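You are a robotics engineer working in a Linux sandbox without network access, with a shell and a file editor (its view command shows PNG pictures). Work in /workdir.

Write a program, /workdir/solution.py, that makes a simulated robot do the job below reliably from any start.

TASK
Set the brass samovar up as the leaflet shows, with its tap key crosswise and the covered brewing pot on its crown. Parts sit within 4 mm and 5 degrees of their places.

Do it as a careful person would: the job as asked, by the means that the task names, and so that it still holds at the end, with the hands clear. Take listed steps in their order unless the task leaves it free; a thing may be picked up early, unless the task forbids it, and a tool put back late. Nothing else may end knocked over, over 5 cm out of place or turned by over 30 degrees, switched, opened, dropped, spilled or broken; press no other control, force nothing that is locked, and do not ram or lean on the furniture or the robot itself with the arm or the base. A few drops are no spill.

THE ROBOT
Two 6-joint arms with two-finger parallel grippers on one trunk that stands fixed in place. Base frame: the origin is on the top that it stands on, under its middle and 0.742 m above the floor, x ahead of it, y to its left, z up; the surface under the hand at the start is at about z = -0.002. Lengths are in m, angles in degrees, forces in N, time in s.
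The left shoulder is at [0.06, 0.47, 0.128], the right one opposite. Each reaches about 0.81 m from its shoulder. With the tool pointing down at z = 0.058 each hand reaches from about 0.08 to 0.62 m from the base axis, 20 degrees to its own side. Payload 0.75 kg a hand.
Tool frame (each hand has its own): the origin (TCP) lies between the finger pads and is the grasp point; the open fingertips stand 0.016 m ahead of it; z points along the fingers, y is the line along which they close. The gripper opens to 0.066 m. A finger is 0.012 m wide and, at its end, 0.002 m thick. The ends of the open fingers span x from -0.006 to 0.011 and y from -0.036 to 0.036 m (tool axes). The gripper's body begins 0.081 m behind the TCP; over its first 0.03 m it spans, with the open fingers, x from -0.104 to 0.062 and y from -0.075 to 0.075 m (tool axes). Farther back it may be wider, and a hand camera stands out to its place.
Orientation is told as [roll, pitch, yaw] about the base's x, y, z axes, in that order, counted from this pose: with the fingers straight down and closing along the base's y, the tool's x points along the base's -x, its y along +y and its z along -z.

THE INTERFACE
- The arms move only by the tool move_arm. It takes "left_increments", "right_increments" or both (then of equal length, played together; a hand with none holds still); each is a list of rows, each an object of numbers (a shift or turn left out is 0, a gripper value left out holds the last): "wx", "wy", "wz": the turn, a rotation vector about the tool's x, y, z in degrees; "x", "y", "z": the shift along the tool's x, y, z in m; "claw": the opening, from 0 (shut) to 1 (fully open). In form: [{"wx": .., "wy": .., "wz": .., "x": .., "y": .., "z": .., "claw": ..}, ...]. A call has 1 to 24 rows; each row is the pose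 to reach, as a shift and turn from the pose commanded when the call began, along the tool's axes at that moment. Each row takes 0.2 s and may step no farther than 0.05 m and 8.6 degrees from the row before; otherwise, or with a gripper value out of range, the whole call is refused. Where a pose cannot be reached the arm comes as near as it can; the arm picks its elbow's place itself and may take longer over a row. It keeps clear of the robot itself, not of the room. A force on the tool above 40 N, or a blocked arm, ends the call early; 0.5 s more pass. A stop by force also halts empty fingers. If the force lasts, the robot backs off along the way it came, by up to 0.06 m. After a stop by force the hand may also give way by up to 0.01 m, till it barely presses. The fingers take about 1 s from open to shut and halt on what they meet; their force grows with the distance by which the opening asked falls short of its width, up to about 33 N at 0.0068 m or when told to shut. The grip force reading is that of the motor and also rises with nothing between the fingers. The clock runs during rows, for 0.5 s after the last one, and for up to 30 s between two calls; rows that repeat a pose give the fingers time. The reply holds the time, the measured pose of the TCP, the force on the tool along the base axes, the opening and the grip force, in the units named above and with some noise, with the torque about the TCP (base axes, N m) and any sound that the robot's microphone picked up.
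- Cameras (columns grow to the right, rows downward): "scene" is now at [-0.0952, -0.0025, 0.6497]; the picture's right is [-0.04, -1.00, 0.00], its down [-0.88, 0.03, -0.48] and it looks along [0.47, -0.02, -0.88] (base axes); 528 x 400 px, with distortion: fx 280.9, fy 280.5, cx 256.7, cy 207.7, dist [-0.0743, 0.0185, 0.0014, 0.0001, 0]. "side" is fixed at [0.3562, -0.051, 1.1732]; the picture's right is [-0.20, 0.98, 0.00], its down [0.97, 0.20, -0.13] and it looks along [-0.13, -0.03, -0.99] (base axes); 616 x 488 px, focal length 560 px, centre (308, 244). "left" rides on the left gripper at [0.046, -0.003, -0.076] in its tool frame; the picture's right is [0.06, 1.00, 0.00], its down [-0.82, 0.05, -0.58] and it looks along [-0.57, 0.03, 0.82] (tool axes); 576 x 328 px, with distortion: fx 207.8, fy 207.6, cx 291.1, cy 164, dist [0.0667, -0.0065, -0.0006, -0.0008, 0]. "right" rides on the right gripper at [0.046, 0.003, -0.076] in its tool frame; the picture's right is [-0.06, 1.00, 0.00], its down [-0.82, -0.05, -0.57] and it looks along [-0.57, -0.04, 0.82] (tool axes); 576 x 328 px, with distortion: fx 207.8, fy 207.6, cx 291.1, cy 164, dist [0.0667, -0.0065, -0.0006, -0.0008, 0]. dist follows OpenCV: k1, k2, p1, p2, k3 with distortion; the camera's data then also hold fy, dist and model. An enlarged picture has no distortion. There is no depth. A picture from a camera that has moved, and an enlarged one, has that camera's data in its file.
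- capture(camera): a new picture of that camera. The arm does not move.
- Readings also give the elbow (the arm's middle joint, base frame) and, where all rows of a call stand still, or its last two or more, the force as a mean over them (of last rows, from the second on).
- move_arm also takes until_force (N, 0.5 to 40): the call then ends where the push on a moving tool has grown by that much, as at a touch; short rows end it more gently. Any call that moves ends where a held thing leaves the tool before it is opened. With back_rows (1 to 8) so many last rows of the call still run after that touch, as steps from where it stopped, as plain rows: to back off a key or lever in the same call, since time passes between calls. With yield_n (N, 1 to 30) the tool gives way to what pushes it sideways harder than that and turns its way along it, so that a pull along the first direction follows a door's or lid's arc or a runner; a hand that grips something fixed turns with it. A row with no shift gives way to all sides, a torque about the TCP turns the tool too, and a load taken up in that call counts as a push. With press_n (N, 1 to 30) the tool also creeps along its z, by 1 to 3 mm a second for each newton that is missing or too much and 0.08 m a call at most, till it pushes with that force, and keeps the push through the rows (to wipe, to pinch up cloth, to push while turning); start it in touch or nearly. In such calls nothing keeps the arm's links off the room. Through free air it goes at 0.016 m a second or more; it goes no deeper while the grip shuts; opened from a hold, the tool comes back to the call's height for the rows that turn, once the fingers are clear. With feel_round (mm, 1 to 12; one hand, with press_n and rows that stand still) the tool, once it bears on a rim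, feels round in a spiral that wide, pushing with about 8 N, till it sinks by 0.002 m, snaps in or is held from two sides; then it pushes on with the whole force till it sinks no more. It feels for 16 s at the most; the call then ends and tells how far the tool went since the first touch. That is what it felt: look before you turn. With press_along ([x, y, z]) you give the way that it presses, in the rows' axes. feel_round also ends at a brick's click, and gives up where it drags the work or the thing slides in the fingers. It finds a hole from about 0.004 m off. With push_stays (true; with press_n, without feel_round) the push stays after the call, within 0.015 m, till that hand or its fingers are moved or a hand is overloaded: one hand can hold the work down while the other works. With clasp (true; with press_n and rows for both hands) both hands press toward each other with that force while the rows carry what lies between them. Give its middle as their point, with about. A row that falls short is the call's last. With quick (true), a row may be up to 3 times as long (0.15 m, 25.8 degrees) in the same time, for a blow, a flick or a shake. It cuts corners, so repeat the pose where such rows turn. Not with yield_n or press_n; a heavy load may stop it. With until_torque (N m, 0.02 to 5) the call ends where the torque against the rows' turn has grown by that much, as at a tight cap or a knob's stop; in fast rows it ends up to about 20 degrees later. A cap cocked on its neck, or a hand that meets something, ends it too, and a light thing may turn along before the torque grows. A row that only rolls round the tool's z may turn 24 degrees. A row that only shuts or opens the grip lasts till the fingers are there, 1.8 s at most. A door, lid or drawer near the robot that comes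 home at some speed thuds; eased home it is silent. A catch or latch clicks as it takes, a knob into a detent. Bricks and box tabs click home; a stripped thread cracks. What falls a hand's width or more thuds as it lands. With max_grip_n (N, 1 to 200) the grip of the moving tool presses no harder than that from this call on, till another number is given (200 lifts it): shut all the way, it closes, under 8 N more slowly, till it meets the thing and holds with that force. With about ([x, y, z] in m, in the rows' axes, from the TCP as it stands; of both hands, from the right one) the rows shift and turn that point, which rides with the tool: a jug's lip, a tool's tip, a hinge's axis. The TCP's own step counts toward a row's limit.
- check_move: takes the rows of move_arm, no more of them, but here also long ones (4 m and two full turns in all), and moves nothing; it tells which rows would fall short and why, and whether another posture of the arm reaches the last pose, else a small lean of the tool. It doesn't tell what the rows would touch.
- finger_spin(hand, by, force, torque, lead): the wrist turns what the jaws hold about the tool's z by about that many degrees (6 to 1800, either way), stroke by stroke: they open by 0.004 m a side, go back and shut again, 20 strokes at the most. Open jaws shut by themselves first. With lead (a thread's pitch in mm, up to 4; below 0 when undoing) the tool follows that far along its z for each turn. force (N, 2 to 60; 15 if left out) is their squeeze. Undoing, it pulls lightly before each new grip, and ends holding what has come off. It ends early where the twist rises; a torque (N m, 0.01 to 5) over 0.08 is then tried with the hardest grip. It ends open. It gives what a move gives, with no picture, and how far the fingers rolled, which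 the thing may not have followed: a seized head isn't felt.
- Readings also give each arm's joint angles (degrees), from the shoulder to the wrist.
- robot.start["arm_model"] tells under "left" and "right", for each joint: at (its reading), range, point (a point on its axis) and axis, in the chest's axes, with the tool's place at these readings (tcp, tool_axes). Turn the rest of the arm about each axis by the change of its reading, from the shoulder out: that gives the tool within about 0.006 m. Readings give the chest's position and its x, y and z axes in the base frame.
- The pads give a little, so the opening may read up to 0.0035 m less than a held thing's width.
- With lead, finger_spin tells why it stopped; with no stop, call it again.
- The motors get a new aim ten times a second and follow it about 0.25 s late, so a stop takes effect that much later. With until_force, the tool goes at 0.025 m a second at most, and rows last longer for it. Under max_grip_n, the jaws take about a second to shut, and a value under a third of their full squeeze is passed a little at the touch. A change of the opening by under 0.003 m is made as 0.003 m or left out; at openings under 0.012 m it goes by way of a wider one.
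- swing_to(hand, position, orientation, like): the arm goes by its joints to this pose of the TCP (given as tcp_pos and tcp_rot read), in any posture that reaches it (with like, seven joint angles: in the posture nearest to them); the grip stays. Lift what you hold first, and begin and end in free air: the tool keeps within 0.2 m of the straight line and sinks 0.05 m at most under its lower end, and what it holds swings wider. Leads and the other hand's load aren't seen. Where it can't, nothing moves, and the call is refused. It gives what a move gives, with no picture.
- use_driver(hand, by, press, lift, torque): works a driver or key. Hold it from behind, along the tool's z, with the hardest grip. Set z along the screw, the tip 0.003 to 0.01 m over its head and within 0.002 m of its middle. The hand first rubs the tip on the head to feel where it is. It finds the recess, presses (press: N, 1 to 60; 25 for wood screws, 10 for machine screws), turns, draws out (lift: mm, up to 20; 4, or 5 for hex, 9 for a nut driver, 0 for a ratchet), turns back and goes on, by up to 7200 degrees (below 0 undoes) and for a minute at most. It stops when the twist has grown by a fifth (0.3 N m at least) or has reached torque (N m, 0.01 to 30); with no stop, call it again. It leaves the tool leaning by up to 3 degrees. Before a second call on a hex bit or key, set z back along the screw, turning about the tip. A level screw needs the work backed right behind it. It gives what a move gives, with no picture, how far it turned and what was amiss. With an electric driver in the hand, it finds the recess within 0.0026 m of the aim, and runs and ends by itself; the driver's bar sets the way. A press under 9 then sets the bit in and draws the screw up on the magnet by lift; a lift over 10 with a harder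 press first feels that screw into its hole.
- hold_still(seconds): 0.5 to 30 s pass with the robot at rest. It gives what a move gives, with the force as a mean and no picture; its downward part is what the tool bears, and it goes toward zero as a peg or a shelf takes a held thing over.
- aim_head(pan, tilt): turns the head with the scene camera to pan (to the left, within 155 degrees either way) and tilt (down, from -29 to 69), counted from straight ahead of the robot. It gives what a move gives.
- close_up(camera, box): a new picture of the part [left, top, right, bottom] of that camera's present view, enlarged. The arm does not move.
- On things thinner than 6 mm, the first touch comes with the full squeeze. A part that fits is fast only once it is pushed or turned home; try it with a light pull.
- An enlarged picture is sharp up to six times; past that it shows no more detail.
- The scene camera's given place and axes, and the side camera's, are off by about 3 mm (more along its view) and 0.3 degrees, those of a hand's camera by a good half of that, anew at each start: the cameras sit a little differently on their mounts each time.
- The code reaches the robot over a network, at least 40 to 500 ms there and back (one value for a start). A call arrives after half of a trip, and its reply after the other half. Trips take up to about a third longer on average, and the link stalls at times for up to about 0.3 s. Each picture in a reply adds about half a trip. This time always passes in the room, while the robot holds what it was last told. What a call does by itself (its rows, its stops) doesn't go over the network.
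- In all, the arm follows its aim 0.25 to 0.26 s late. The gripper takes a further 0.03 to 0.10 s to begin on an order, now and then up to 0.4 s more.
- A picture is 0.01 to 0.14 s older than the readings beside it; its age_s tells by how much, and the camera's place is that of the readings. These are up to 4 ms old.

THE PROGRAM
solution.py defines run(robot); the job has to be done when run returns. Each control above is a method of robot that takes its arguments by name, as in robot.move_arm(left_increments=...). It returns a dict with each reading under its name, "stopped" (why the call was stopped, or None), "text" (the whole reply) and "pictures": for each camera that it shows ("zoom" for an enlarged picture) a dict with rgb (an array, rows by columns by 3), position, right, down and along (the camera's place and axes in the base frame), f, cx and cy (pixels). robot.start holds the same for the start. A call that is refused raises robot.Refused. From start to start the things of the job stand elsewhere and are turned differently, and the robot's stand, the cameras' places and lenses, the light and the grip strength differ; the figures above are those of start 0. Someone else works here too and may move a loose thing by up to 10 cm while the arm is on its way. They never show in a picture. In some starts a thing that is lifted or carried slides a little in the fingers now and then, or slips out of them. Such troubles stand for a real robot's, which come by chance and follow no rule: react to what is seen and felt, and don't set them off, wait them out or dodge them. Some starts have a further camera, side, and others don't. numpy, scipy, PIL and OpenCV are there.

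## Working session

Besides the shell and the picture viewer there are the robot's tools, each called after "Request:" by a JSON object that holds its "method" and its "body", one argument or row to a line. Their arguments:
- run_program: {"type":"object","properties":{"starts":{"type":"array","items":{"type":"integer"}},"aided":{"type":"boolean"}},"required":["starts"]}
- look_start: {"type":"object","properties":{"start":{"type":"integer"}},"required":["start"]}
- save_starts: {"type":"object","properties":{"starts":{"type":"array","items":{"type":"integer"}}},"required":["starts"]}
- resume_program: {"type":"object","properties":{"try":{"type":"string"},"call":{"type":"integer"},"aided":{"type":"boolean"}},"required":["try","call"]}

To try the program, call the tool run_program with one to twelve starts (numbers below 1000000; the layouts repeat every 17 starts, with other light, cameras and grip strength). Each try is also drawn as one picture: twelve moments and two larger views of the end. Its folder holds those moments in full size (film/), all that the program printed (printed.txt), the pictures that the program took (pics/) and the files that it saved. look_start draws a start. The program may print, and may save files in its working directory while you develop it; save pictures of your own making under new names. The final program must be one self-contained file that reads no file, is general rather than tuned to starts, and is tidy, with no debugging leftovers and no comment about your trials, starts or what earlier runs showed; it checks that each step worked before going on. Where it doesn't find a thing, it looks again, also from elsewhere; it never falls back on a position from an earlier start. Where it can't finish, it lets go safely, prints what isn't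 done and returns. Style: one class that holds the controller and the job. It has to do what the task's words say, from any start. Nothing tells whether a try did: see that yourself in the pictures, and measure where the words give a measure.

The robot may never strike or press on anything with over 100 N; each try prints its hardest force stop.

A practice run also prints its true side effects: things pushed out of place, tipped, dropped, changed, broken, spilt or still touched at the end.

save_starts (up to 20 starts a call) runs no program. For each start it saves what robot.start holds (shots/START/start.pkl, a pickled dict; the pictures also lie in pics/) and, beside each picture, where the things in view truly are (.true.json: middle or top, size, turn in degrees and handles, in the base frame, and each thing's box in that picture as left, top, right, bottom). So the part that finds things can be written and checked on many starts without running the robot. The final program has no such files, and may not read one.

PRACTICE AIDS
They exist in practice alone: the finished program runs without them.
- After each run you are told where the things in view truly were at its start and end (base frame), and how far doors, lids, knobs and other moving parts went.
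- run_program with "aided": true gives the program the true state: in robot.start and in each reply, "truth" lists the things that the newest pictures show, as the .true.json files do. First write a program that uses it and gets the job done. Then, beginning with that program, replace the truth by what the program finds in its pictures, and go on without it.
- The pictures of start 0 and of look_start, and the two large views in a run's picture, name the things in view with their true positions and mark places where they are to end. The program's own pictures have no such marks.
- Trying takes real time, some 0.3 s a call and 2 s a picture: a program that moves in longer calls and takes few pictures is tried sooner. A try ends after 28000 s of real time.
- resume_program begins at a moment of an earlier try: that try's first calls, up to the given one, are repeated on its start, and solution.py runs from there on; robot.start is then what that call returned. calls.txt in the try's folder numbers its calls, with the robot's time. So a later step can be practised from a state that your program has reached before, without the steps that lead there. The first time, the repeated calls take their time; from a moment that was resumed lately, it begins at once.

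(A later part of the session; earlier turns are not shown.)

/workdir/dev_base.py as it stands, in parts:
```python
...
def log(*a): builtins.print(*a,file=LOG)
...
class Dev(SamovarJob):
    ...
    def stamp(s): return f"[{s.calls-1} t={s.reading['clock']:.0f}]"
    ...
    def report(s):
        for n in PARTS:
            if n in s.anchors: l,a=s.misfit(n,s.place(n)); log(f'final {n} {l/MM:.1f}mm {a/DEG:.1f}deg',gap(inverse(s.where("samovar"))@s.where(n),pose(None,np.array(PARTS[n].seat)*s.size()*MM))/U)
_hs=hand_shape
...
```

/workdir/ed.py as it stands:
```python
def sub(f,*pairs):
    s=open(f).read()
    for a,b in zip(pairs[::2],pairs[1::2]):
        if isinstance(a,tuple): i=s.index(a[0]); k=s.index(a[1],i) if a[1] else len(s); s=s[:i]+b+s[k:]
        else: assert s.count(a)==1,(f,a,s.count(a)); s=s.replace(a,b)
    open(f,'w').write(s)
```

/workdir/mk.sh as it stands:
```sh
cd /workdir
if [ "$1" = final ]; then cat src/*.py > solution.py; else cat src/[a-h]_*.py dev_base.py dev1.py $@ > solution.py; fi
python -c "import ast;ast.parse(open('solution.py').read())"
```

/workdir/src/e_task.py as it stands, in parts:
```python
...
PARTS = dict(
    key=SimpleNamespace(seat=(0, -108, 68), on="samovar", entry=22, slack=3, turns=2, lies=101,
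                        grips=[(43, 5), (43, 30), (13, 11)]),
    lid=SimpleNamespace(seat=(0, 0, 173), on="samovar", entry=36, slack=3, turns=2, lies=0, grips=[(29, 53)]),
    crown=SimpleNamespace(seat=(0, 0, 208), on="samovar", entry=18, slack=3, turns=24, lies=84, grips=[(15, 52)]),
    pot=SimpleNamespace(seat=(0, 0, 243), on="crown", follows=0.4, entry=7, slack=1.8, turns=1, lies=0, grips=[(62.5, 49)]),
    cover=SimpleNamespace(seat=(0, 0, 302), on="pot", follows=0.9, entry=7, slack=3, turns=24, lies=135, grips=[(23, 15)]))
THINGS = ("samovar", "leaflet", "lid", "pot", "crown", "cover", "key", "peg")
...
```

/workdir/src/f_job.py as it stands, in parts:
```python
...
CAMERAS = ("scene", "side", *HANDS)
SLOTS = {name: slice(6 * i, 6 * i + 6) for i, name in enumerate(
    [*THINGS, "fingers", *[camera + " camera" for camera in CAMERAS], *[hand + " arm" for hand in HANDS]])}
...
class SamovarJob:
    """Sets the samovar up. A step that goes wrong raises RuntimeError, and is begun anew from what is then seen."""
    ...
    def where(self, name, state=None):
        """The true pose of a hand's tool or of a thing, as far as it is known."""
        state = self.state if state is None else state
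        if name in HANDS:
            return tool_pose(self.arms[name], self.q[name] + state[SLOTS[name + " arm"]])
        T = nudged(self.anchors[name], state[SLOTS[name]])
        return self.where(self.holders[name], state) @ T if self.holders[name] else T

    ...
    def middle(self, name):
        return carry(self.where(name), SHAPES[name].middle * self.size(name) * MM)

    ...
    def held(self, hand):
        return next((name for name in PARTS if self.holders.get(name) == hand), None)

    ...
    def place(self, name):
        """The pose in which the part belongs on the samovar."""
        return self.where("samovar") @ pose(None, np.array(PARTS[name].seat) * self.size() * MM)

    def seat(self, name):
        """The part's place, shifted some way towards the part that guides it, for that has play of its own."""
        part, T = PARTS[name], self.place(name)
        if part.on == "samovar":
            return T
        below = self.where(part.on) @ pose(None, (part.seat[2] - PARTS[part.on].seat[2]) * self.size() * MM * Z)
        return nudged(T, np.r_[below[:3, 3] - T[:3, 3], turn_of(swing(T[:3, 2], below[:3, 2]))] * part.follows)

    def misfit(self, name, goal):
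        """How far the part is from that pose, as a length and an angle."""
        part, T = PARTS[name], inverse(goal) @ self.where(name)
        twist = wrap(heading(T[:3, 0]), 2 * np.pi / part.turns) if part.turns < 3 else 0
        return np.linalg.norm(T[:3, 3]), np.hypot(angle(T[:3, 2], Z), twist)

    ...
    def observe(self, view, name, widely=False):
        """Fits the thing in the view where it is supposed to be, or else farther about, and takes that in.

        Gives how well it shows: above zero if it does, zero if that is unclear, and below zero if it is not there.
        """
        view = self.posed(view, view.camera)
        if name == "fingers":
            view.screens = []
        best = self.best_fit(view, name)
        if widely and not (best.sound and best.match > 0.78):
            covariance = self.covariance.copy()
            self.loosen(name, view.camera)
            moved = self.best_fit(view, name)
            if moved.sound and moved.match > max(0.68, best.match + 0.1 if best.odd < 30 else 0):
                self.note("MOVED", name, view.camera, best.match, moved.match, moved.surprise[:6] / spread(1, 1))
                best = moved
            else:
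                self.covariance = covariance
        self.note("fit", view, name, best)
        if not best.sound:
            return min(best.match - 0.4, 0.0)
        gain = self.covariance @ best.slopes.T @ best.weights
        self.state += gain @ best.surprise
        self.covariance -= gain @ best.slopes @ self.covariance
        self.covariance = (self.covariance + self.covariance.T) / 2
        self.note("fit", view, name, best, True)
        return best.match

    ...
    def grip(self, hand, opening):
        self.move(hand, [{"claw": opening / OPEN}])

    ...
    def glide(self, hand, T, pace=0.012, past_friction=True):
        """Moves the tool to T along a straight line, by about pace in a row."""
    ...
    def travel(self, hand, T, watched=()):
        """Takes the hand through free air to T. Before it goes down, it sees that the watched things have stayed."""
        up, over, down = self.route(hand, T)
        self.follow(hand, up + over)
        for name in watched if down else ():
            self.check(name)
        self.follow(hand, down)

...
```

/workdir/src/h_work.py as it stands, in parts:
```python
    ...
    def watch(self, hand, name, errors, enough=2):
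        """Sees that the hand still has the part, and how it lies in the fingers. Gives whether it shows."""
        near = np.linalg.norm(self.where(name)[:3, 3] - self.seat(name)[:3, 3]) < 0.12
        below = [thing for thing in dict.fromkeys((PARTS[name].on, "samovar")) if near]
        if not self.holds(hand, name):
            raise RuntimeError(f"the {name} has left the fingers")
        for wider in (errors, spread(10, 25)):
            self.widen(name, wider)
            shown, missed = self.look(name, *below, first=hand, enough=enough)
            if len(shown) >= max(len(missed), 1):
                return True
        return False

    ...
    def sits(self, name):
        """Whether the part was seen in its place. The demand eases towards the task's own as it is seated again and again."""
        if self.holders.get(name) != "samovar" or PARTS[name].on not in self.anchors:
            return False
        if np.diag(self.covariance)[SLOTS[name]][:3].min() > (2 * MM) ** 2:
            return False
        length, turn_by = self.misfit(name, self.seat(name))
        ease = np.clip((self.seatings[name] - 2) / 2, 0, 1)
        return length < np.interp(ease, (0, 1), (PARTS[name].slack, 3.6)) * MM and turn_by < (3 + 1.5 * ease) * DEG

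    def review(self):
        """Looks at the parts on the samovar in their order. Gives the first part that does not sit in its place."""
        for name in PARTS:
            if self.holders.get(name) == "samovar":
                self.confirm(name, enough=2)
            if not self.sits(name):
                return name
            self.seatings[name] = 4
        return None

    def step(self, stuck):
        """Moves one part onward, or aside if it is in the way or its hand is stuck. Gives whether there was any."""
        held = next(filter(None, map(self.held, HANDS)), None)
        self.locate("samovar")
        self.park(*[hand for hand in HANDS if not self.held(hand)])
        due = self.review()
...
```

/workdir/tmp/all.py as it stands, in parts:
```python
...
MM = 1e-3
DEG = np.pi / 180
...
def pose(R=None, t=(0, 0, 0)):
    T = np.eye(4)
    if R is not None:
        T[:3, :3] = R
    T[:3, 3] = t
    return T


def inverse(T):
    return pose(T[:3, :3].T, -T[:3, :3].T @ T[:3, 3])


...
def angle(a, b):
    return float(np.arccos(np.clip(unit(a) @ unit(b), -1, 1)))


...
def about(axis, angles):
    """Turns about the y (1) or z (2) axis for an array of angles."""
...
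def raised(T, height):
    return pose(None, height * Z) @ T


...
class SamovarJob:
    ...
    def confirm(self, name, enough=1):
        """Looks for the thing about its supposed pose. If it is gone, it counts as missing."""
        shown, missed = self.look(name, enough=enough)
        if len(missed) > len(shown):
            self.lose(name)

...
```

```bash
cd /workdir && for r in runs/01[5-8]*; do echo $r; grep -h '^  \(entry\|down\|seen\|released\) pot\|^final \(pot\|cover\|crown\)\|^PLAN pot' $r/log.txt | sed 's/size=.*//; s/\[[0-9]* t=[0-9]*\]//; s/cost=[0-9.]*//' | awk '/PLAN/{keep=($0 ~ /None/)} keep||/final/' | tr -s ' ' | cut -c1-70 | paste -sd'|' | sed 's/|PLAN/\nPLAN/g; s/|final crown/\nfinal crown/' | grep -v '^PLAN[^|]*$'; done
```

```text
runs/015_start13
final crown 385.6mm 0.6deg [ 185.8 -275.8 -195.3 -0.6 -0.3 82.1]|final pot 473.9mm 154.7deg [ 414.2 53.6 -223.9 -17.1 3.2 -153.9]|final cover 327.5mm 0.2deg [ 153.2 -56.1 -283.9 0.2 0. -98.3]
runs/015_start6
PLAN pot right heading=345 tilt=-30 spot=None turn=0| entry pot [-0.7 -0.4 10.8 -0.4 -0. 0.1] | down pot [-0.4 0.7 0.6 -0.1 -0.1 -0. ] | seen pot [-0.3 0.9 0.6 -0.1 -0.1 -0. ] | released pot [-0.5 0.8 0.4 -0.2 0. 0. ] 
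final crown 0.5mm 0.2deg [-0.4 -0.1 -0.1 -0.2 -0. 75.3]|final pot 1.2mm 0.2deg [-1.2 -0. 0.3 0.2 -0.1 0. ]|final cover 2.0mm 0.1deg [ -2. -0.2 0.3 0.1 -0.1 105.1]
runs/015_start7
PLAN pot right heading=285 tilt=-40 spot=None turn=0| entry pot [-0.3 0.3 11.6 0.1 0.1 0.2] | down pot [-0.3 -0.8 0.8 0. -0.2 -0.1] | seen pot [-0.2 -0.7 0.9 0.1 -0.2 -0.3] | released pot [-0.2 -0.9 0.6 0.1 -0. -0.2] 
final crown 0.8mm 0.6deg [ 0.3 -0. -0.7 0. 0.8 135.1]|final pot 0.4mm 0.5deg [-0.3 -0.3 -0.1 0.1 -0. -0.5]|final cover 0.9mm 0.1deg [-0.8 -0.4 0.2 0. 0.1 44.9]
runs/015_start8
PLAN pot right heading=165 tilt=20 spot=None turn=0| entry pot [ 0.4 -0.9 11.1 -0.2 -0. -0.3] | down pot [ 0. -0.8 1.5 -0.2 -0.1 -0.2] | seen pot [ 0.6 -1. 1.2 -0.2 -0.3 -0.2] | released pot [ 0.8 -0.9 0.4 -0. 0.2 -0.2] 
final crown 0.6mm 0.3deg [ 0.5 -0.4 -0. -0.1 -0.5 165.4]|final pot 1.0mm 0.3deg [ 0.5 0.8 -0.1 -0.2 -0. -0.2]|final cover 1.0mm 0.1deg [ -0.4 0.9 0. 0.1 -0.1 165.1]
runs/016_start11
final crown 408.3mm 0.6deg [-152.8 308.4 -219.6 0.1 0.6 -73.8]|final pot 368.8mm 97.9deg [-262.3 -72.9 -248.8 -0.1 -0.1 97.9]|final cover 427.9mm 0.2deg [-223.9 174.3 -320.2 -0. 0.2 -75. ]
runs/016_start13
PLAN pot right heading=180 tilt=70 spot=None turn=0| entry pot [-0.6 -0.5 11. -0.3 0.4 0.1] | down pot [-0. 0.1 0.5 0.1 0.3 0.1] | seen pot [-0.4 -0.3 1.2 -0.1 0.2 0.2] | released pot [-0.4 -0.2 1.2 0.2 0.1 0.3] 
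final crown 0.6mm 0.4deg [-0.4 -0.3 0.3 -0.2 -0.3 0.3]|final pot 0.9mm 0.2deg [ 0.6 -0.4 0.5 -0.1 -0.1 0.2]|final cover 0.8mm 0.2deg [ 0.6 -0.3 0.5 0.1 0.1 -45. ]
runs/016_start17
PLAN pot right heading=0 tilt=-50 spot=None turn=0| entry pot [-0.4 0.3 8.9 -0.5 0.1 0.2] | down pot [-0.1 0.5 0.3 -0.1 0.1 -0. ] | seen pot [ 0.1 0.6 0.2 0. 0. -0.1] | released pot [ 0.4 0.3 -0.1 -0.2 -0.1 -0.1] 
final crown 0.8mm 0.8deg [ -0.7 0. -0.2 -0.8 0.1 -74.8]|final pot 0.7mm 0.1deg [-0.7 0.2 0. 0. -0.1 0.1]|final cover 0.5mm 0.1deg [ 0.5 0.1 0.1 0.1 0.1 105.5]
runs/016_start5
PLAN pot right heading=15 tilt=-50 spot=None turn=0| entry pot [ 0.6 -0.1 11.1 -0. -0. 0.1] | down pot [ 0.1 1.1 -0. 0.4 -0.3 -0. ] | seen pot [ 0.2 1.1 -0.1 0.1 -0.3 -0. ] | released pot [ 0. 1.4 0.1 -0.1 0. -0.2] 
final crown 0.6mm 0.0deg [ 0.6 -0.2 0.1 0. -0. 30.1]|final pot 1.2mm 0.2deg [-1.2 -0.3 0.1 0.2 -0. 0. ]|final cover 1.4mm 0.3deg [ -1.4 -0.3 0.1 0. 0.4 -134.7]
runs/017_start10
PLAN pot right heading=165 tilt=30 spot=None turn=0| entry pot [ 1.3 -0.5 10.9 -0.6 -0.5 -0.1] | down pot [-0.5 -0.2 0.2 -0.1 -0.3 -0.5] | seen pot [-0.1 -0.4 0. -0.1 -0.2 -0.5] | released pot [-0.3 -0.3 0. -0. -0.2 -0.2] 
final crown 0.4mm 0.2deg [ -0.1 0.4 -0.2 -0.1 -0.2 -74.8]|final pot 0.8mm 0.5deg [ 0.7 0.3 0.2 0.2 -0.1 -0.4]|final cover 0.8mm 0.2deg [ -0.2 -0.8 0.2 -0. 0.2 -119.8]
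runs/017_start11
PLAN pot right heading=135 tilt=30 spot=None turn=0| entry pot [ 0.3 -1.1 10.8 -0.4 -0.1 -0.1] | down pot [-1.5 -1.6 8. 0.7 -0.9 -0.2] | seen pot [-0.5 -0.8 1.9 1.3 -1.6 -0.4] | released pot [ 0.2 -0.3 1.1 -0.1 0.2 0. ] 
final crown 0.8mm 0.8deg [-0.6 0.5 0.1 0.5 0.8 89. ]|final pot 1.0mm 0.3deg [ 0.6 -0.1 0.8 -0.3 0.1 0. ]|final cover 1.6mm 0.1deg [ 0.9 1.1 0.7 0.1 -0. 30.2]
runs/017_start12
PLAN pot right heading=135 tilt=60 spot=None turn=0| entry pot [ 0.5 0.2 12.4 0. -0.1 -0. ] | down pot [ 0.6 0.8 0.5 0.5 -0.2 -0.4] | seen pot [ 0.3 0.9 0.7 0.5 -0.2 -0.4] | released pot [ 0.4 0.7 0.6 0.3 -0.2 -0.6] 
final crown 0.7mm 0.1deg [-0.1 0.6 0.2 -0. -0.1 44.5]|final pot 1.1mm 1.1deg [-1. 0.2 0.3 0. -0.3 -1. ]|final cover 2.5mm 0.0deg [ -2.5 -0.1 0.4 -0. 0. 165. ]
runs/017_start2
PLAN pot right heading=315 tilt=-30 spot=None turn=0| entry pot [ 0.1 0.3 11.2 0. -0.3 -0.2] | down pot [-0.3 0.5 0.6 0.1 -0.4 -0.2] | seen pot [-1. 1. 0.7 0.1 -0.3 -0.1] | released pot [-1.1 1. 0.3 -0.1 -0. 0.1] 
final crown 0.8mm 0.9deg [ -0.1 -0.8 -0.1 0.4 -1.3 -165. ]|final pot 1.9mm 0.2deg [-1. -1.5 0.5 -0. 0.1 0.1]|final cover 1.6mm 0.0deg [ 0.1 -1.6 0.3 0. -0. 120. ]
runs/017_start4
PLAN pot right heading=75 tilt=60 spot=None turn=0| entry pot [-0.2 -1.2 10.9 -0.2 0.1 -0.2] | down pot [ 1.4 -0.4 -0.2 0.2 -0.6 0.1] | seen pot [ 1.3 -0.9 0.1 -0.1 -0.1 -0.1] | released pot [ 1.4 -0.7 0.6 -0.1 -0.1 -0.1] 
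final crown 0.6mm 0.3deg [ 0.3 0.5 -0. -0.3 -0.2 105.3]|final pot 0.7mm 0.4deg [ 0.7 -0.1 -0. -0.2 -0.2 -0.3]|final cover 0.8mm 0.1deg [ 0.8 0.2 -0.1 0.1 -0.1 -74.7]
runs/017_start9
PLAN pot right heading=315 tilt=-30 spot=None turn=0| entry pot [ 0.6 -0.5 11. -0. -0.1 -0. ] | down pot [ 0.8 -0.1 0.3 0.3 -0.2 -0.2] | seen pot [ 0.9 -0.5 0.4 0.2 -0.3 -0.1] | released pot [ 0.4 -0.3 0.2 0.1 0.2 0.2] 
final crown 0.4mm 0.7deg [ 0.2 -0.2 0.3 0.7 -0.3 -75.1]|final pot 0.6mm 0.2deg [ 0.1 0.5 0.3 0.1 0.1 -0. ]|final cover 0.8mm 0.1deg [ 0.6 0.3 0.3 0.1 -0.1 135.5]
runs/018_start14
PLAN pot right heading=0 tilt=-40 spot=None turn=0| entry pot [-0.3 -0.2 11. 0.2 0.2 -0. ] | down pot [-0.8 -1.2 0.1 0.5 -0.1 -0.1] | seen pot [-0.6 -0.9 0.2 0.4 -0.2 0.1] | released pot [-1. -1. 0.2 -0.1 -0.1 0.2] 
PLAN pot left heading=105 tilt=60 spot=None turn=0| entry pot [ 0.5 -0.1 12.3 -0.3 -0.2 0.2] | down pot [-0.2 1. 0.2 -0.3 -0.2 0.2] | seen pot [-0.1 0.8 0.4 -0.2 -0.2 0.2] | released pot [ 0.4 0.4 0.8 0.2 -0.4 0.4] 
final crown 0.4mm 0.2deg [ -0. 0.4 -0.2 -0.1 0.2 -107.4]|final pot 1.6mm 0.4deg [-1.6 -0.1 0.1 0.1 0. 0.4]|final cover 2.0mm 0.3deg [-1.9 -0.6 0.1 0.3 -0.1 75. ]
runs/018_start15
PLAN pot right heading=165 tilt=60 spot=None turn=0| entry pot [ 0.3 -0.7 10.3 -0.3 -0. 0.1] | down pot [ 0.8 0.1 0.5 0.1 -0.1 -0. ] | seen pot [ 1. 0. 0.8 0.2 -0.1 -0.2] | released pot [ 1.2 -0.8 1. 0.3 0. -0.5] 
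final crown 0.8mm 0.5deg [ 0.4 0.7 -0.1 0.5 -0. 90. ]|final pot 2.0mm 0.8deg [ 1.1 1.7 0.3 -0. 0.1 -0.8]|final cover 2.5mm 0.3deg [ 1.4 2. 0.3 0.1 0.3 44.8]
runs/018_start16
PLAN pot right heading=180 tilt=40 spot=None turn=0| entry pot [-0.2 0.3 11.1 -0.1 0.2 0.2] | down pot [-0.2 0.8 0.4 -0.1 0.2 -0. ] | seen pot [-0.1 1. 0.4 -0. 0.2 -0.3] | released pot [ 0.2 1.1 0.4 -0. -0.1 -0.3] 
PLAN pot left heading=210 tilt=-30 spot=None turn=0| entry pot [-0.7 0.7 10.1 0.2 0.1 -0. ] | down pot [-0.7 0.5 -0.1 -0.1 -0.1 -0.1] | seen pot [-0.7 0.5 0.1 -0.1 0.1 -0.1] | released pot [-0.8 0.5 0.3 0.1 0.2 -0. ] 
PLAN pot left heading=105 tilt=50 spot=None turn=0| entry pot [ 0.9 -0.3 10.8 -0.1 -0.1 -0.1] | down pot [ 0. -0.5 0.5 -0.1 -0.3 -0.5] | seen pot [-0. -0.3 0.7 -0.1 -0.3 -0.5] | released pot [ 0. -0.3 0.8 -0.3 -0.2 -0.4] 
final crown 1.0mm 1.0deg [ 0.9 -0.1 -0.4 -0.1 -1.2 -127.2]|final pot 1.3mm 0.5deg [ 0.8 -1.1 0.1 0.2 -0. -0.5]|final cover 2.6mm 0.2deg [ 1.4 -2.2 0. -0. -0.2 -60.5]
runs/018_start18
PLAN pot right heading=105 tilt=70 spot=None turn=0| entry pot [-0.2 -0.7 10.6 -0.1 0. -0.1] | down pot [-0.1 -0.5 0. -0.1 -0.2 0.2] | seen pot [ 0.1 -0.4 0.6 -0.1 -0.1 -0.1] | released pot [-0. -0.5 0.5 -0.1 -0. -0. ] 
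final crown 0.3mm 0.1deg [ 0.3 -0.1 -0.1 0. 0.1 30.4]|final pot 1.2mm 0.3deg [ 1.2 0.1 0. 0.1 0.1 -0.3]|final cover 2.8mm 0.5deg [ 2.7 -0.3 0.3 -0.2 0.6 -149.7]
runs/018_start20
PLAN pot left heading=285 tilt=-40 spot=None turn=0| entry pot [-0.2 0.1 12.3 0.2 0.1 0.3] | down pot [-1.3 -0.3 -0.1 -0.5 -0.2 -0.3] | seen pot [-1.2 -0.8 0. -0.8 -0.3 -0.3] | released pot [-1.3 -0.6 0.1 -0.4 0.3 -0.4] 
PLAN pot left heading=105 tilt=60 spot=None turn=0| entry pot [ 0.3 -0.2 10.5 -0.1 0. 0.2] | down pot [ 0.3 -0.7 -0.2 0.1 -0.4 -0.3] | seen pot [ 0.4 -0.8 0.4 0.1 -0.4 -0.1] | released pot [ 0.4 -0.7 0.6 0.2 -0.1 0.1] 
final crown 0.9mm 0.5deg [ -0.9 -0.1 -0.1 -0.3 0.5 -127.1]|final pot 1.4mm 0.3deg [ 1.2 -0.5 0.2 -0.2 -0.1 0.1]|final cover 1.0mm 0.2deg [ 0.9 -0.4 0.1 -0. -0.2 -0.2]
runs/018_start28
PLAN pot right heading=135 tilt=40 spot=None turn=0| entry pot [-0.5 0.2 11.6 0.2 0.2 -0.3] | down pot [-0.4 0.6 0.4 0.4 -0.5 0. ] | seen pot [-0.6 0.6 0.7 0.2 -0.1 0.1] | released pot [-0.7 0.8 0.6 0.1 0.2 0.2] 
PLAN pot right heading=90 tilt=60 spot=None turn=0| entry pot [ 0.6 0.1 12. 0. -0.4 -0.1] | down pot [ 1.9 -0.3 -0.2 0.2 -0.7 -0.3] | seen pot [ 1.4 -0.4 0.3 0.1 -0.5 -0.4] | released pot [ 1.1 -0.5 0.4 -0.2 -0. -0.4] 
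PLAN pot right heading=90 tilt=60 spot=None turn=0| entry pot [ 0.4 0.2 10.2 0.2 0.1 -0.1] | down pot [-0.5 0. -0.1 -0. 0.1 -0.1] | seen pot [-0.5 -0. 0.4 -0. 0.1 -0.3] | released pot [-0.5 0.2 0.4 -0.2 0.2 -0.5] 
final crown 0.7mm 0.7deg [ -0.5 0.1 -0.4 -0.6 0.4 -42.3]|final pot 0.4mm 0.5deg [ 0.1 -0.4 0.1 -0.2 0. -0.4]|final cover 1.1mm 0.1deg [ -0.9 -0.7 0. -0. 0.1 -89.9]
```

```bash
cd /workdir && grep -h -c Setback runs/01[2-8]*/log.txt | paste -sd' '; for r in runs/01[2-8]*; do grep -B3 -A6 'Setback: the .* arm was stopped' $r/log.txt | grep 'Setback\|gripped\|FOUND' | sed "s#^#${r:5} #" | cut -c1-170; done
```

```text
0 0 0 0 0 0 0 0 1 0 8 1 8 0 1 0 12 0 0 1 0 2 0 1 0 0 0 3 1 0 0 2
014_start1   gripped pot [218 t=342] width=46.1 force=29.1 off=[-1.   0.9  1.1  0.4  0.1  0. ]
014_start1 ## Setback: the right arm was stopped (stopped in row 4 (right hand): the held thing left the tool; the commanded pose is now the measured one).
015_start13 ## Setback: the left arm was stopped (stopped in row 7 (left hand): the held thing left the tool; the commanded pose is now the measured one).
015_start13 ## Setback: the left arm was stopped (stopped in row 5 (left hand): the force on the tool passed its limit at 40 N (the readings are from after the stop); the
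015_start13 ## Setback: the left arm was stopped (stopped in row 5 (left hand): the force on the tool passed its limit at 40 N (the readings are from after the stop); the
015_start13 ## Setback: the left arm was stopped (stopped in row 5 (left hand): the force on the tool passed its limit at 40 N (the readings are from after the stop); the
015_start13 ## Setback: the left arm was stopped (stopped in row 1 (left hand): the force on the tool passed its limit at 47 N (the readings are from after the stop); the
015_start13 ## Setback: the left arm was stopped (stopped in row 5 (left hand): the force on the tool passed its limit at 41 N (the readings are from after the stop); the
015_start13 ## Setback: the left arm was stopped (stopped in row 5 (left hand): the force on the tool passed its limit at 42 N (the readings are from after the stop); the
018_start15 ## Setback: the left arm was stopped (stopped in row 7 (left hand): the held thing left the tool; the commanded pose is now the measured one).
018_start15   gripped key [76 t=199] width=27.8 force=33.0 off=[-1.6 -1.1 -1.6 -0.2  0.5  0.1]
018_start15 ## Setback: the left arm was stopped (stopped in row 5 (left hand): the held thing left the tool; the commanded pose is now the measured one).
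018_start15 ## Setback: the left arm was stopped (stopped in row 1 (left hand): the held thing left the tool; the commanded pose is now the measured one).
018_start28   gripped key [47 t=155] width=31.0 force=31.2 off=[-0.1 -0.5 -0.3  0.   0.1  0.1]
018_start28 ## Setback: the left arm was stopped (stopped in row 6 (left hand): the held thing left the tool; the commanded pose is now the measured one).
018_start28   gripped pot [362 t=607] width=53.6 force=31.0 off=[-1.3  1.6  0.8  0.   0.   0.2]
018_start28 ## Setback: the right arm was stopped (stopped in row 5 (right hand): the held thing left the tool; the commanded pose is now the measured one).
```

```bash
cd /workdir && cat mv.py t13.py lib.py | head -120
```

```text
from lib import *
run,lo,hi=sys.argv[1],int(sys.argv[2]),int(sys.argv[3])
d=pickle.load(open(f"runs/{run.replace('_','_start')}/log.pkl",'rb')); arms=d['states'][0]['arms']
np.set_printoptions(precision=1)
for m in d['moves']:
    if lo<=m['call']<=hi:
        a=arms[m['hand']]; T=tool_pose(a,m['q']); print(m['call'],m['hand'][0],m['n'],'p',T[:3,3]/MM,'dp',(T-tool_pose(a,m['q0']))[:3,3]/MM,'q',m['q']/DEG,'lag',(m['cmd']-m['q'])/DEG,'F',np.array(m['force']),'STOP' if m['stopped'] else '')
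from lib import *
import time
class Fake:
    def __init__(s,st): s.start=pickle.load(open(f'shots/{st}/start.pkl','rb'))
def job(st,tr=None):
    j=SamovarJob(Fake(st)); tr=tr or truth(st); s=true_size(tr); j.state[SIZE]=s-1
    for n in ('samovar',*PARTS): j.suppose(n,true_pose(n,tr[n],s),spread(1,1))
    t=tr.get('leaflet') or dict(yaw=-90,centre=[.56,-.35,0],foot_top_z=[0]); R=turn(Z*t['yaw']*DEG); j.suppose('leaflet',pose(R,np.r_[(np.array(t['centre'])-R@Y*.0965)[:2],t['foot_top_z'][0]]),spread(1,1))
    for h,side in zip(HANDS,(1,-1)): j.q[h]=joints_for(j.arms[h],pose(tilted(-side*75*DEG,25*DEG),(0.24,side*0.43,0.35)))
    return j
if __name__=='__main__':
  for st in map(int,sys.argv[1:]):
    j=job(st); out=[]
    def note(kind,name,cost,way): out.append(f"{name}:{cost:.1f} {way[0][0]} h{HEADINGS[way[1][0]]/DEG:.0f} t{TILTS[way[1][1]]/DEG:.0f} turn{way[3]/DEG:.0f}"+('' if way[2] is None else ' SPOT'))
    j.note=note; t0=time.time()
    for n in PARTS:
        try: j.plan(n,False)
        except RuntimeError as e: pass
        j.suppose(n,j.seat(n),spread(1,1))
    print(st,' | '.join(out),f'{time.time()-t0:.0f}s',flush=True)
import glob as _g
open('/workdir/tmp/all.py','w').write(''.join(open(_f).read() for _f in sorted(_g.glob('/workdir/src/[a-h]_*.py')))); exec(compile(open('/workdir/tmp/all.py').read(),'/workdir/tmp/all.py','exec'))
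_s=open('/workdir/parm.py').read(); exec(_s[_s.index('import json'):])
import pickle,glob,sys,time
np.set_printoptions(precision=2,suppress=True,linewidth=200)
```

```bash
cd /workdir && cat > e1.py <<'EOF'
from ed import sub
sub('src/f_job.py',
'''            if moved.sound and moved.match > max(0.68, best.match + 0.1 if best.odd < 30 else 0):
''','''            better = moved.match > best.match + 0.1 and moved.match * moved.lines > best.match * best.lines
            if moved.sound and moved.match > 0.68 and (better or best.odd >= 30):
''',
'''        if part.on == "samovar":
            return T
''','''        if self.holders.get(part.on) != "samovar":
            return T
''',
'''    def misfit(self, name, goal):
        """How far the part is from that pose, as a length and an angle."""
        part, T = PARTS[name], inverse(goal) @ self.where(name)
''','''    def misfit(self, name):
        """How far the part is from its place, as a length and an angle."""
        part, T = PARTS[name], inverse(self.place(name)) @ self.where(name)
''')
sub('src/h_work.py',
'''dict.fromkeys((PARTS[name].on, "samovar")) if near]''','''dict.fromkeys((PARTS[name].on, "samovar")) if near and thing in self.anchors]''',
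'''        if self.holders.get(name) != "samovar" or PARTS[name].on not in self.anchors:
            return False
        if np.diag(self.covariance)[SLOTS[name]][:3].min() > (2 * MM) ** 2:
            return False
        length, turn_by = self.misfit(name, self.seat(name))
''','''        if self.holders.get(name) != "samovar" or np.diag(self.covariance)[SLOTS[name]][:3].min() > (2 * MM) ** 2:
            return False
        length, turn_by = self.misfit(name)
''',
('''        """Looks at the parts on the samovar in their order.''','''            self.seatings[name] = 4'''),
'''        """Looks at the parts on the samovar in their order. Gives the first part that does not sit in its place.

        The pot hides the crown, and shows by its own place that the crown is still under it.
        """
        for name in PARTS:
            covered = name == "crown" and self.holders.get("pot") == "samovar"
            for enough in (0 if covered else 2, len(CAMERAS)):
                if enough and self.holders.get(name) == "samovar":
                    self.confirm(name, enough)
                if self.sits(name):
                    break
            else:
                return name
''')
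sub('src/e_task.py','follows=0.4, entry=7, slack=1.8','follows=0.3, entry=7, slack=2','follows=0.9','follows=0.6')
sub('dev_base.py','s.misfit(n,s.place(n))','s.misfit(n)')
EOF
python e1.py
cat > drop.py <<'EOF'
_follow=Dev.follow
def _travel(s,hand,T,watched=()):
    name=s.held(hand); s.dropped=getattr(s,'dropped',set())
    rng=np.random.default_rng(int(abs(s.robot.start['left_tcp_pos'][0])*1e4)+len(s.dropped))
    if name in DROP and name not in s.dropped:
        s.dropped.add(name); h=rng.uniform(*DROP[name])
        try: s.glide(hand,raised(s.where(hand),h)@pose(about(1,rng.uniform(-25,25)*DEG)))
        except RuntimeError: pass
        log('DROP',name,s.stamp(),s.middle(name)/MM)
        s.grip(hand,66); raise RuntimeError('dev drop')
    SamovarJob.travel(s,hand,T,watched)
Dev.travel=_travel
DROP=dict(lid=(0,.08),crown=(.02,.12),pot=(0,.08),cover=(.02,.12))
EOF
sh mk.sh drop.py
```

```text
(no output)
```

Request:
{"method": "run_program", "body": {
  "starts": [0,3,5,9],
  "aided": true
}}

```text
start 0: the program ran to its end; ended at 1169 s after 690 calls; force stops 0; side effects: none; picture: runs/019_start0/film.png
truly, at the start (base frame, m): brass charcoal samovar middle [0.213, 0.026, 0.117], turned -92.0 degrees; brass tap key middle [0.203, 0.272, 0.038], turned -163.0 degrees; samovar ring lid middle [0.369, 0.289, 0.027], turned 109.0 degrees; samovar crown middle [0.067, -0.247, 0.024], turned 35.0 degrees; small brewing pot middle [0.245, -0.332, 0.041], turned 136.0 degrees; brewing pot cover middle [0.337, -0.159, 0.014], turned 65.0 degrees; samovar lid board middle [0.292, 0.306, 0.015], turned -120.0 degrees; teapot board middle [0.217, -0.281, 0.002], turned -114.0 degrees; samovar leaflet middle [0.479, -0.339, 0.13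], turned -97.0 degrees
truly, at the end (base frame, m): brass charcoal samovar middle [0.143, 0.089, 0.117], turned -93.0 degrees; brass tap key middle [0.052, 0.094, 0.1], turned 87.0 degrees; samovar ring lid middle [0.166, 0.087, 0.2], turned -93.0 degrees; samovar crown middle [0.091, -0.326, 0.028], turned 0.0 degrees; small brewing pot middle [0.246, -0.332, 0.041], turned 136.0 degrees; brewing pot cover middle [0.337, -0.159, 0.014], turned 65.0 degrees; samovar leaflet middle [0.479, -0.339, 0.13], turned -97.0 degrees; samovar lid board middle [0.292, 0.306, 0.015], turned -120.0 degrees; teapot board middle [0.217, -0.281, 0.002], turned -114.0 degrees
Setback: dev drop.
Setback: dev drop.
Setback: no hand can move the crown.
Setback: no hand can move the crown.
Setback: no hand can move the crown.
Setback: no hand can move the crown.
Setback: no hand can move the crown.
Setback: no hand can move the crown.
Setback: no hand can move the crown.
Setback: no hand can move the crown.
Setback: no hand can move the crown.
Setback: no hand can move the crown.
Setback: no hand can move the crown.
Not in place: crown, pot, cover.

start 3: the program ran to its end; ended at 7637 s after 2318 calls; force stops 0; side effects: none; picture: runs/019_start3/film.png
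truly, at the start (base frame, m): brass charcoal samovar middle [0.328, 0.148, 0.102], turned -86.0 degrees; brass tap key middle [0.157, 0.255, 0.02], turned 50.0 degrees; samovar ring lid middle [0.403, 0.523, 0.017], turned 119.0 degrees; samovar crown middle [0.183, 0.049, 0.012], turned 144.0 degrees; small brewing pot middle [0.377, -0.083, 0.033], turned -128.0 degrees; brewing pot cover middle [0.308, -0.301, 0.007], turned -96.0 degrees; samovar lid board middle [0.318, 0.46, 0.008], turned -102.0 degrees
truly, at the end (base frame, m): 
Setback: dev drop.
Setback: dev drop.
Setback: dev drop.
Setback: the pot is nowhere to be seen.
Setback: the pot is nowhere to be seen.
Setback: the pot is nowhere to be seen.
Setback: the pot is nowhere to be seen.
Setback: the pot is nowhere to be seen.
Setback: the pot is nowhere to be seen.
Setback: the pot is nowhere to be seen.
Setback: the pot is nowhere to be seen.
Setback: the pot is nowhere to be seen.
Setback: the pot is nowhere to be seen.
Setback: the pot is nowhere to be seen.
Not in place: pot, cover.

start 5: the program ran to its end; ended at 1199 s after 672 calls; force stops 0; side effects: sv lid was dropped, not set down; sv crown was dropped, not set down; picture: runs/019_start5/film.png
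truly, at the start (base frame, m): brass charcoal samovar middle [0.358, -0.007, 0.101], turned -87.0 degrees; brass tap key middle [0.222, 0.085, 0.023], turned -152.0 degrees; samovar ring lid middle [0.15, 0.269, 0.014], turned -40.0 degrees; samovar crown middle [0.181, -0.174, 0.016], turned -147.0 degrees; small brewing pot middle [0.424, -0.372, 0.035], turned 70.0 degrees; brewing pot cover middle [0.263, -0.41, 0.015], turned -80.0 degrees; teapot board middle [0.344, -0.295, 0.001], turned -83.0 degrees; samovar lid board middle [0.368, 0.3, 0.012], turned -107.0 degrees; samovar leaflet middle [0.618, -0.329, 0.129], turned -93.0 degrees
truly, at the end (base frame, m): brass charcoal samovar middle [0.31, -0.055, 0.101], turned -81.0 degrees; brass tap key middle [0.231, -0.068, 0.086], turned -82.0 degrees; samovar ring lid middle [0.331, -0.051, 0.174], turned 99.0 degrees; samovar crown middle [0.33, -0.053, 0.209], turned 88.0 degrees; small brewing pot middle [0.33, -0.055, 0.253], turned -82.0 degrees; brewing pot cover middle [0.291, -0.489, 0.009], turned 137.0 degrees; teapot board middle [0.344, -0.294, 0.001], turned -83.0 degrees; samovar lid board middle [0.368, 0.3, 0.012], turned -107.0 degrees
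Setback: the samovar is no longer where it was.
Setback: dev drop.
Setback: dev drop.
Setback: dev drop.
Setback: dev drop.
Setback: no hand can move the cover.
Setback: no hand can move the cover.
Setback: no hand can move the cover.
Setback: no hand can move the cover.
Setback: no hand can move the cover.
Setback: no hand can move the cover.
Setback: no hand can move the cover.
Setback: no hand can move the cover.
Setback: no hand can move the cover.
Setback: no hand can move the cover.
Setback: no hand can move the cover.
Not in place: cover.

start 9: the program ran to its end; ended at 868 s after 446 calls; force stops 0; side effects: none; picture: runs/019_start9/film.png
truly, at the start (base frame, m): brass charcoal samovar middle [0.224, 0.024, 0.102], turned -92.0 degrees; brass tap key middle [0.397, 0.12, 0.023], turned 141.0 degrees; samovar ring lid middle [0.355, 0.362, 0.022], turned -131.0 degrees; samovar crown middle [0.197, -0.381, 0.024], turned -85.0 degrees; small brewing pot middle [0.166, -0.236, 0.036], turned 78.0 degrees; brewing pot cover middle [0.371, -0.201, 0.01], turned -45.0 degrees; samovar lid board middle [0.297, 0.35, 0.011], turned -112.0 degrees; teapot board middle [0.247, -0.292, 0.0], turned -66.0 degrees; samovar leaflet middle [0.538, -0.285, 0.129], turned -87.0 degrees
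truly, at the end (base frame, m): brass charcoal samovar middle [0.224, 0.024, 0.102], turned -92.0 degrees; brass tap key middle [0.144, 0.025, 0.087], turned -91.0 degrees; samovar ring lid middle [0.245, 0.023, 0.175], turned -91.0 degrees; samovar crown middle [0.245, 0.023, 0.21], turned 70.0 degrees; small brewing pot middle [0.245, 0.023, 0.254], turned -91.0 degrees; brewing pot cover middle [0.246, 0.023, 0.292], turned -17.0 degrees; samovar lid board middle [0.297, 0.35, 0.011], turned -112.0 degrees; teapot board middle [0.247, -0.292, 0.0], turned -66.0 degrees; samovar leaflet middle [0.538, -0.285, 0.129], turned -87.0 degrees
Setback: dev drop.
Setback: dev drop.
Setback: dev drop.
Setback: dev drop.
The samovar is set up.
```

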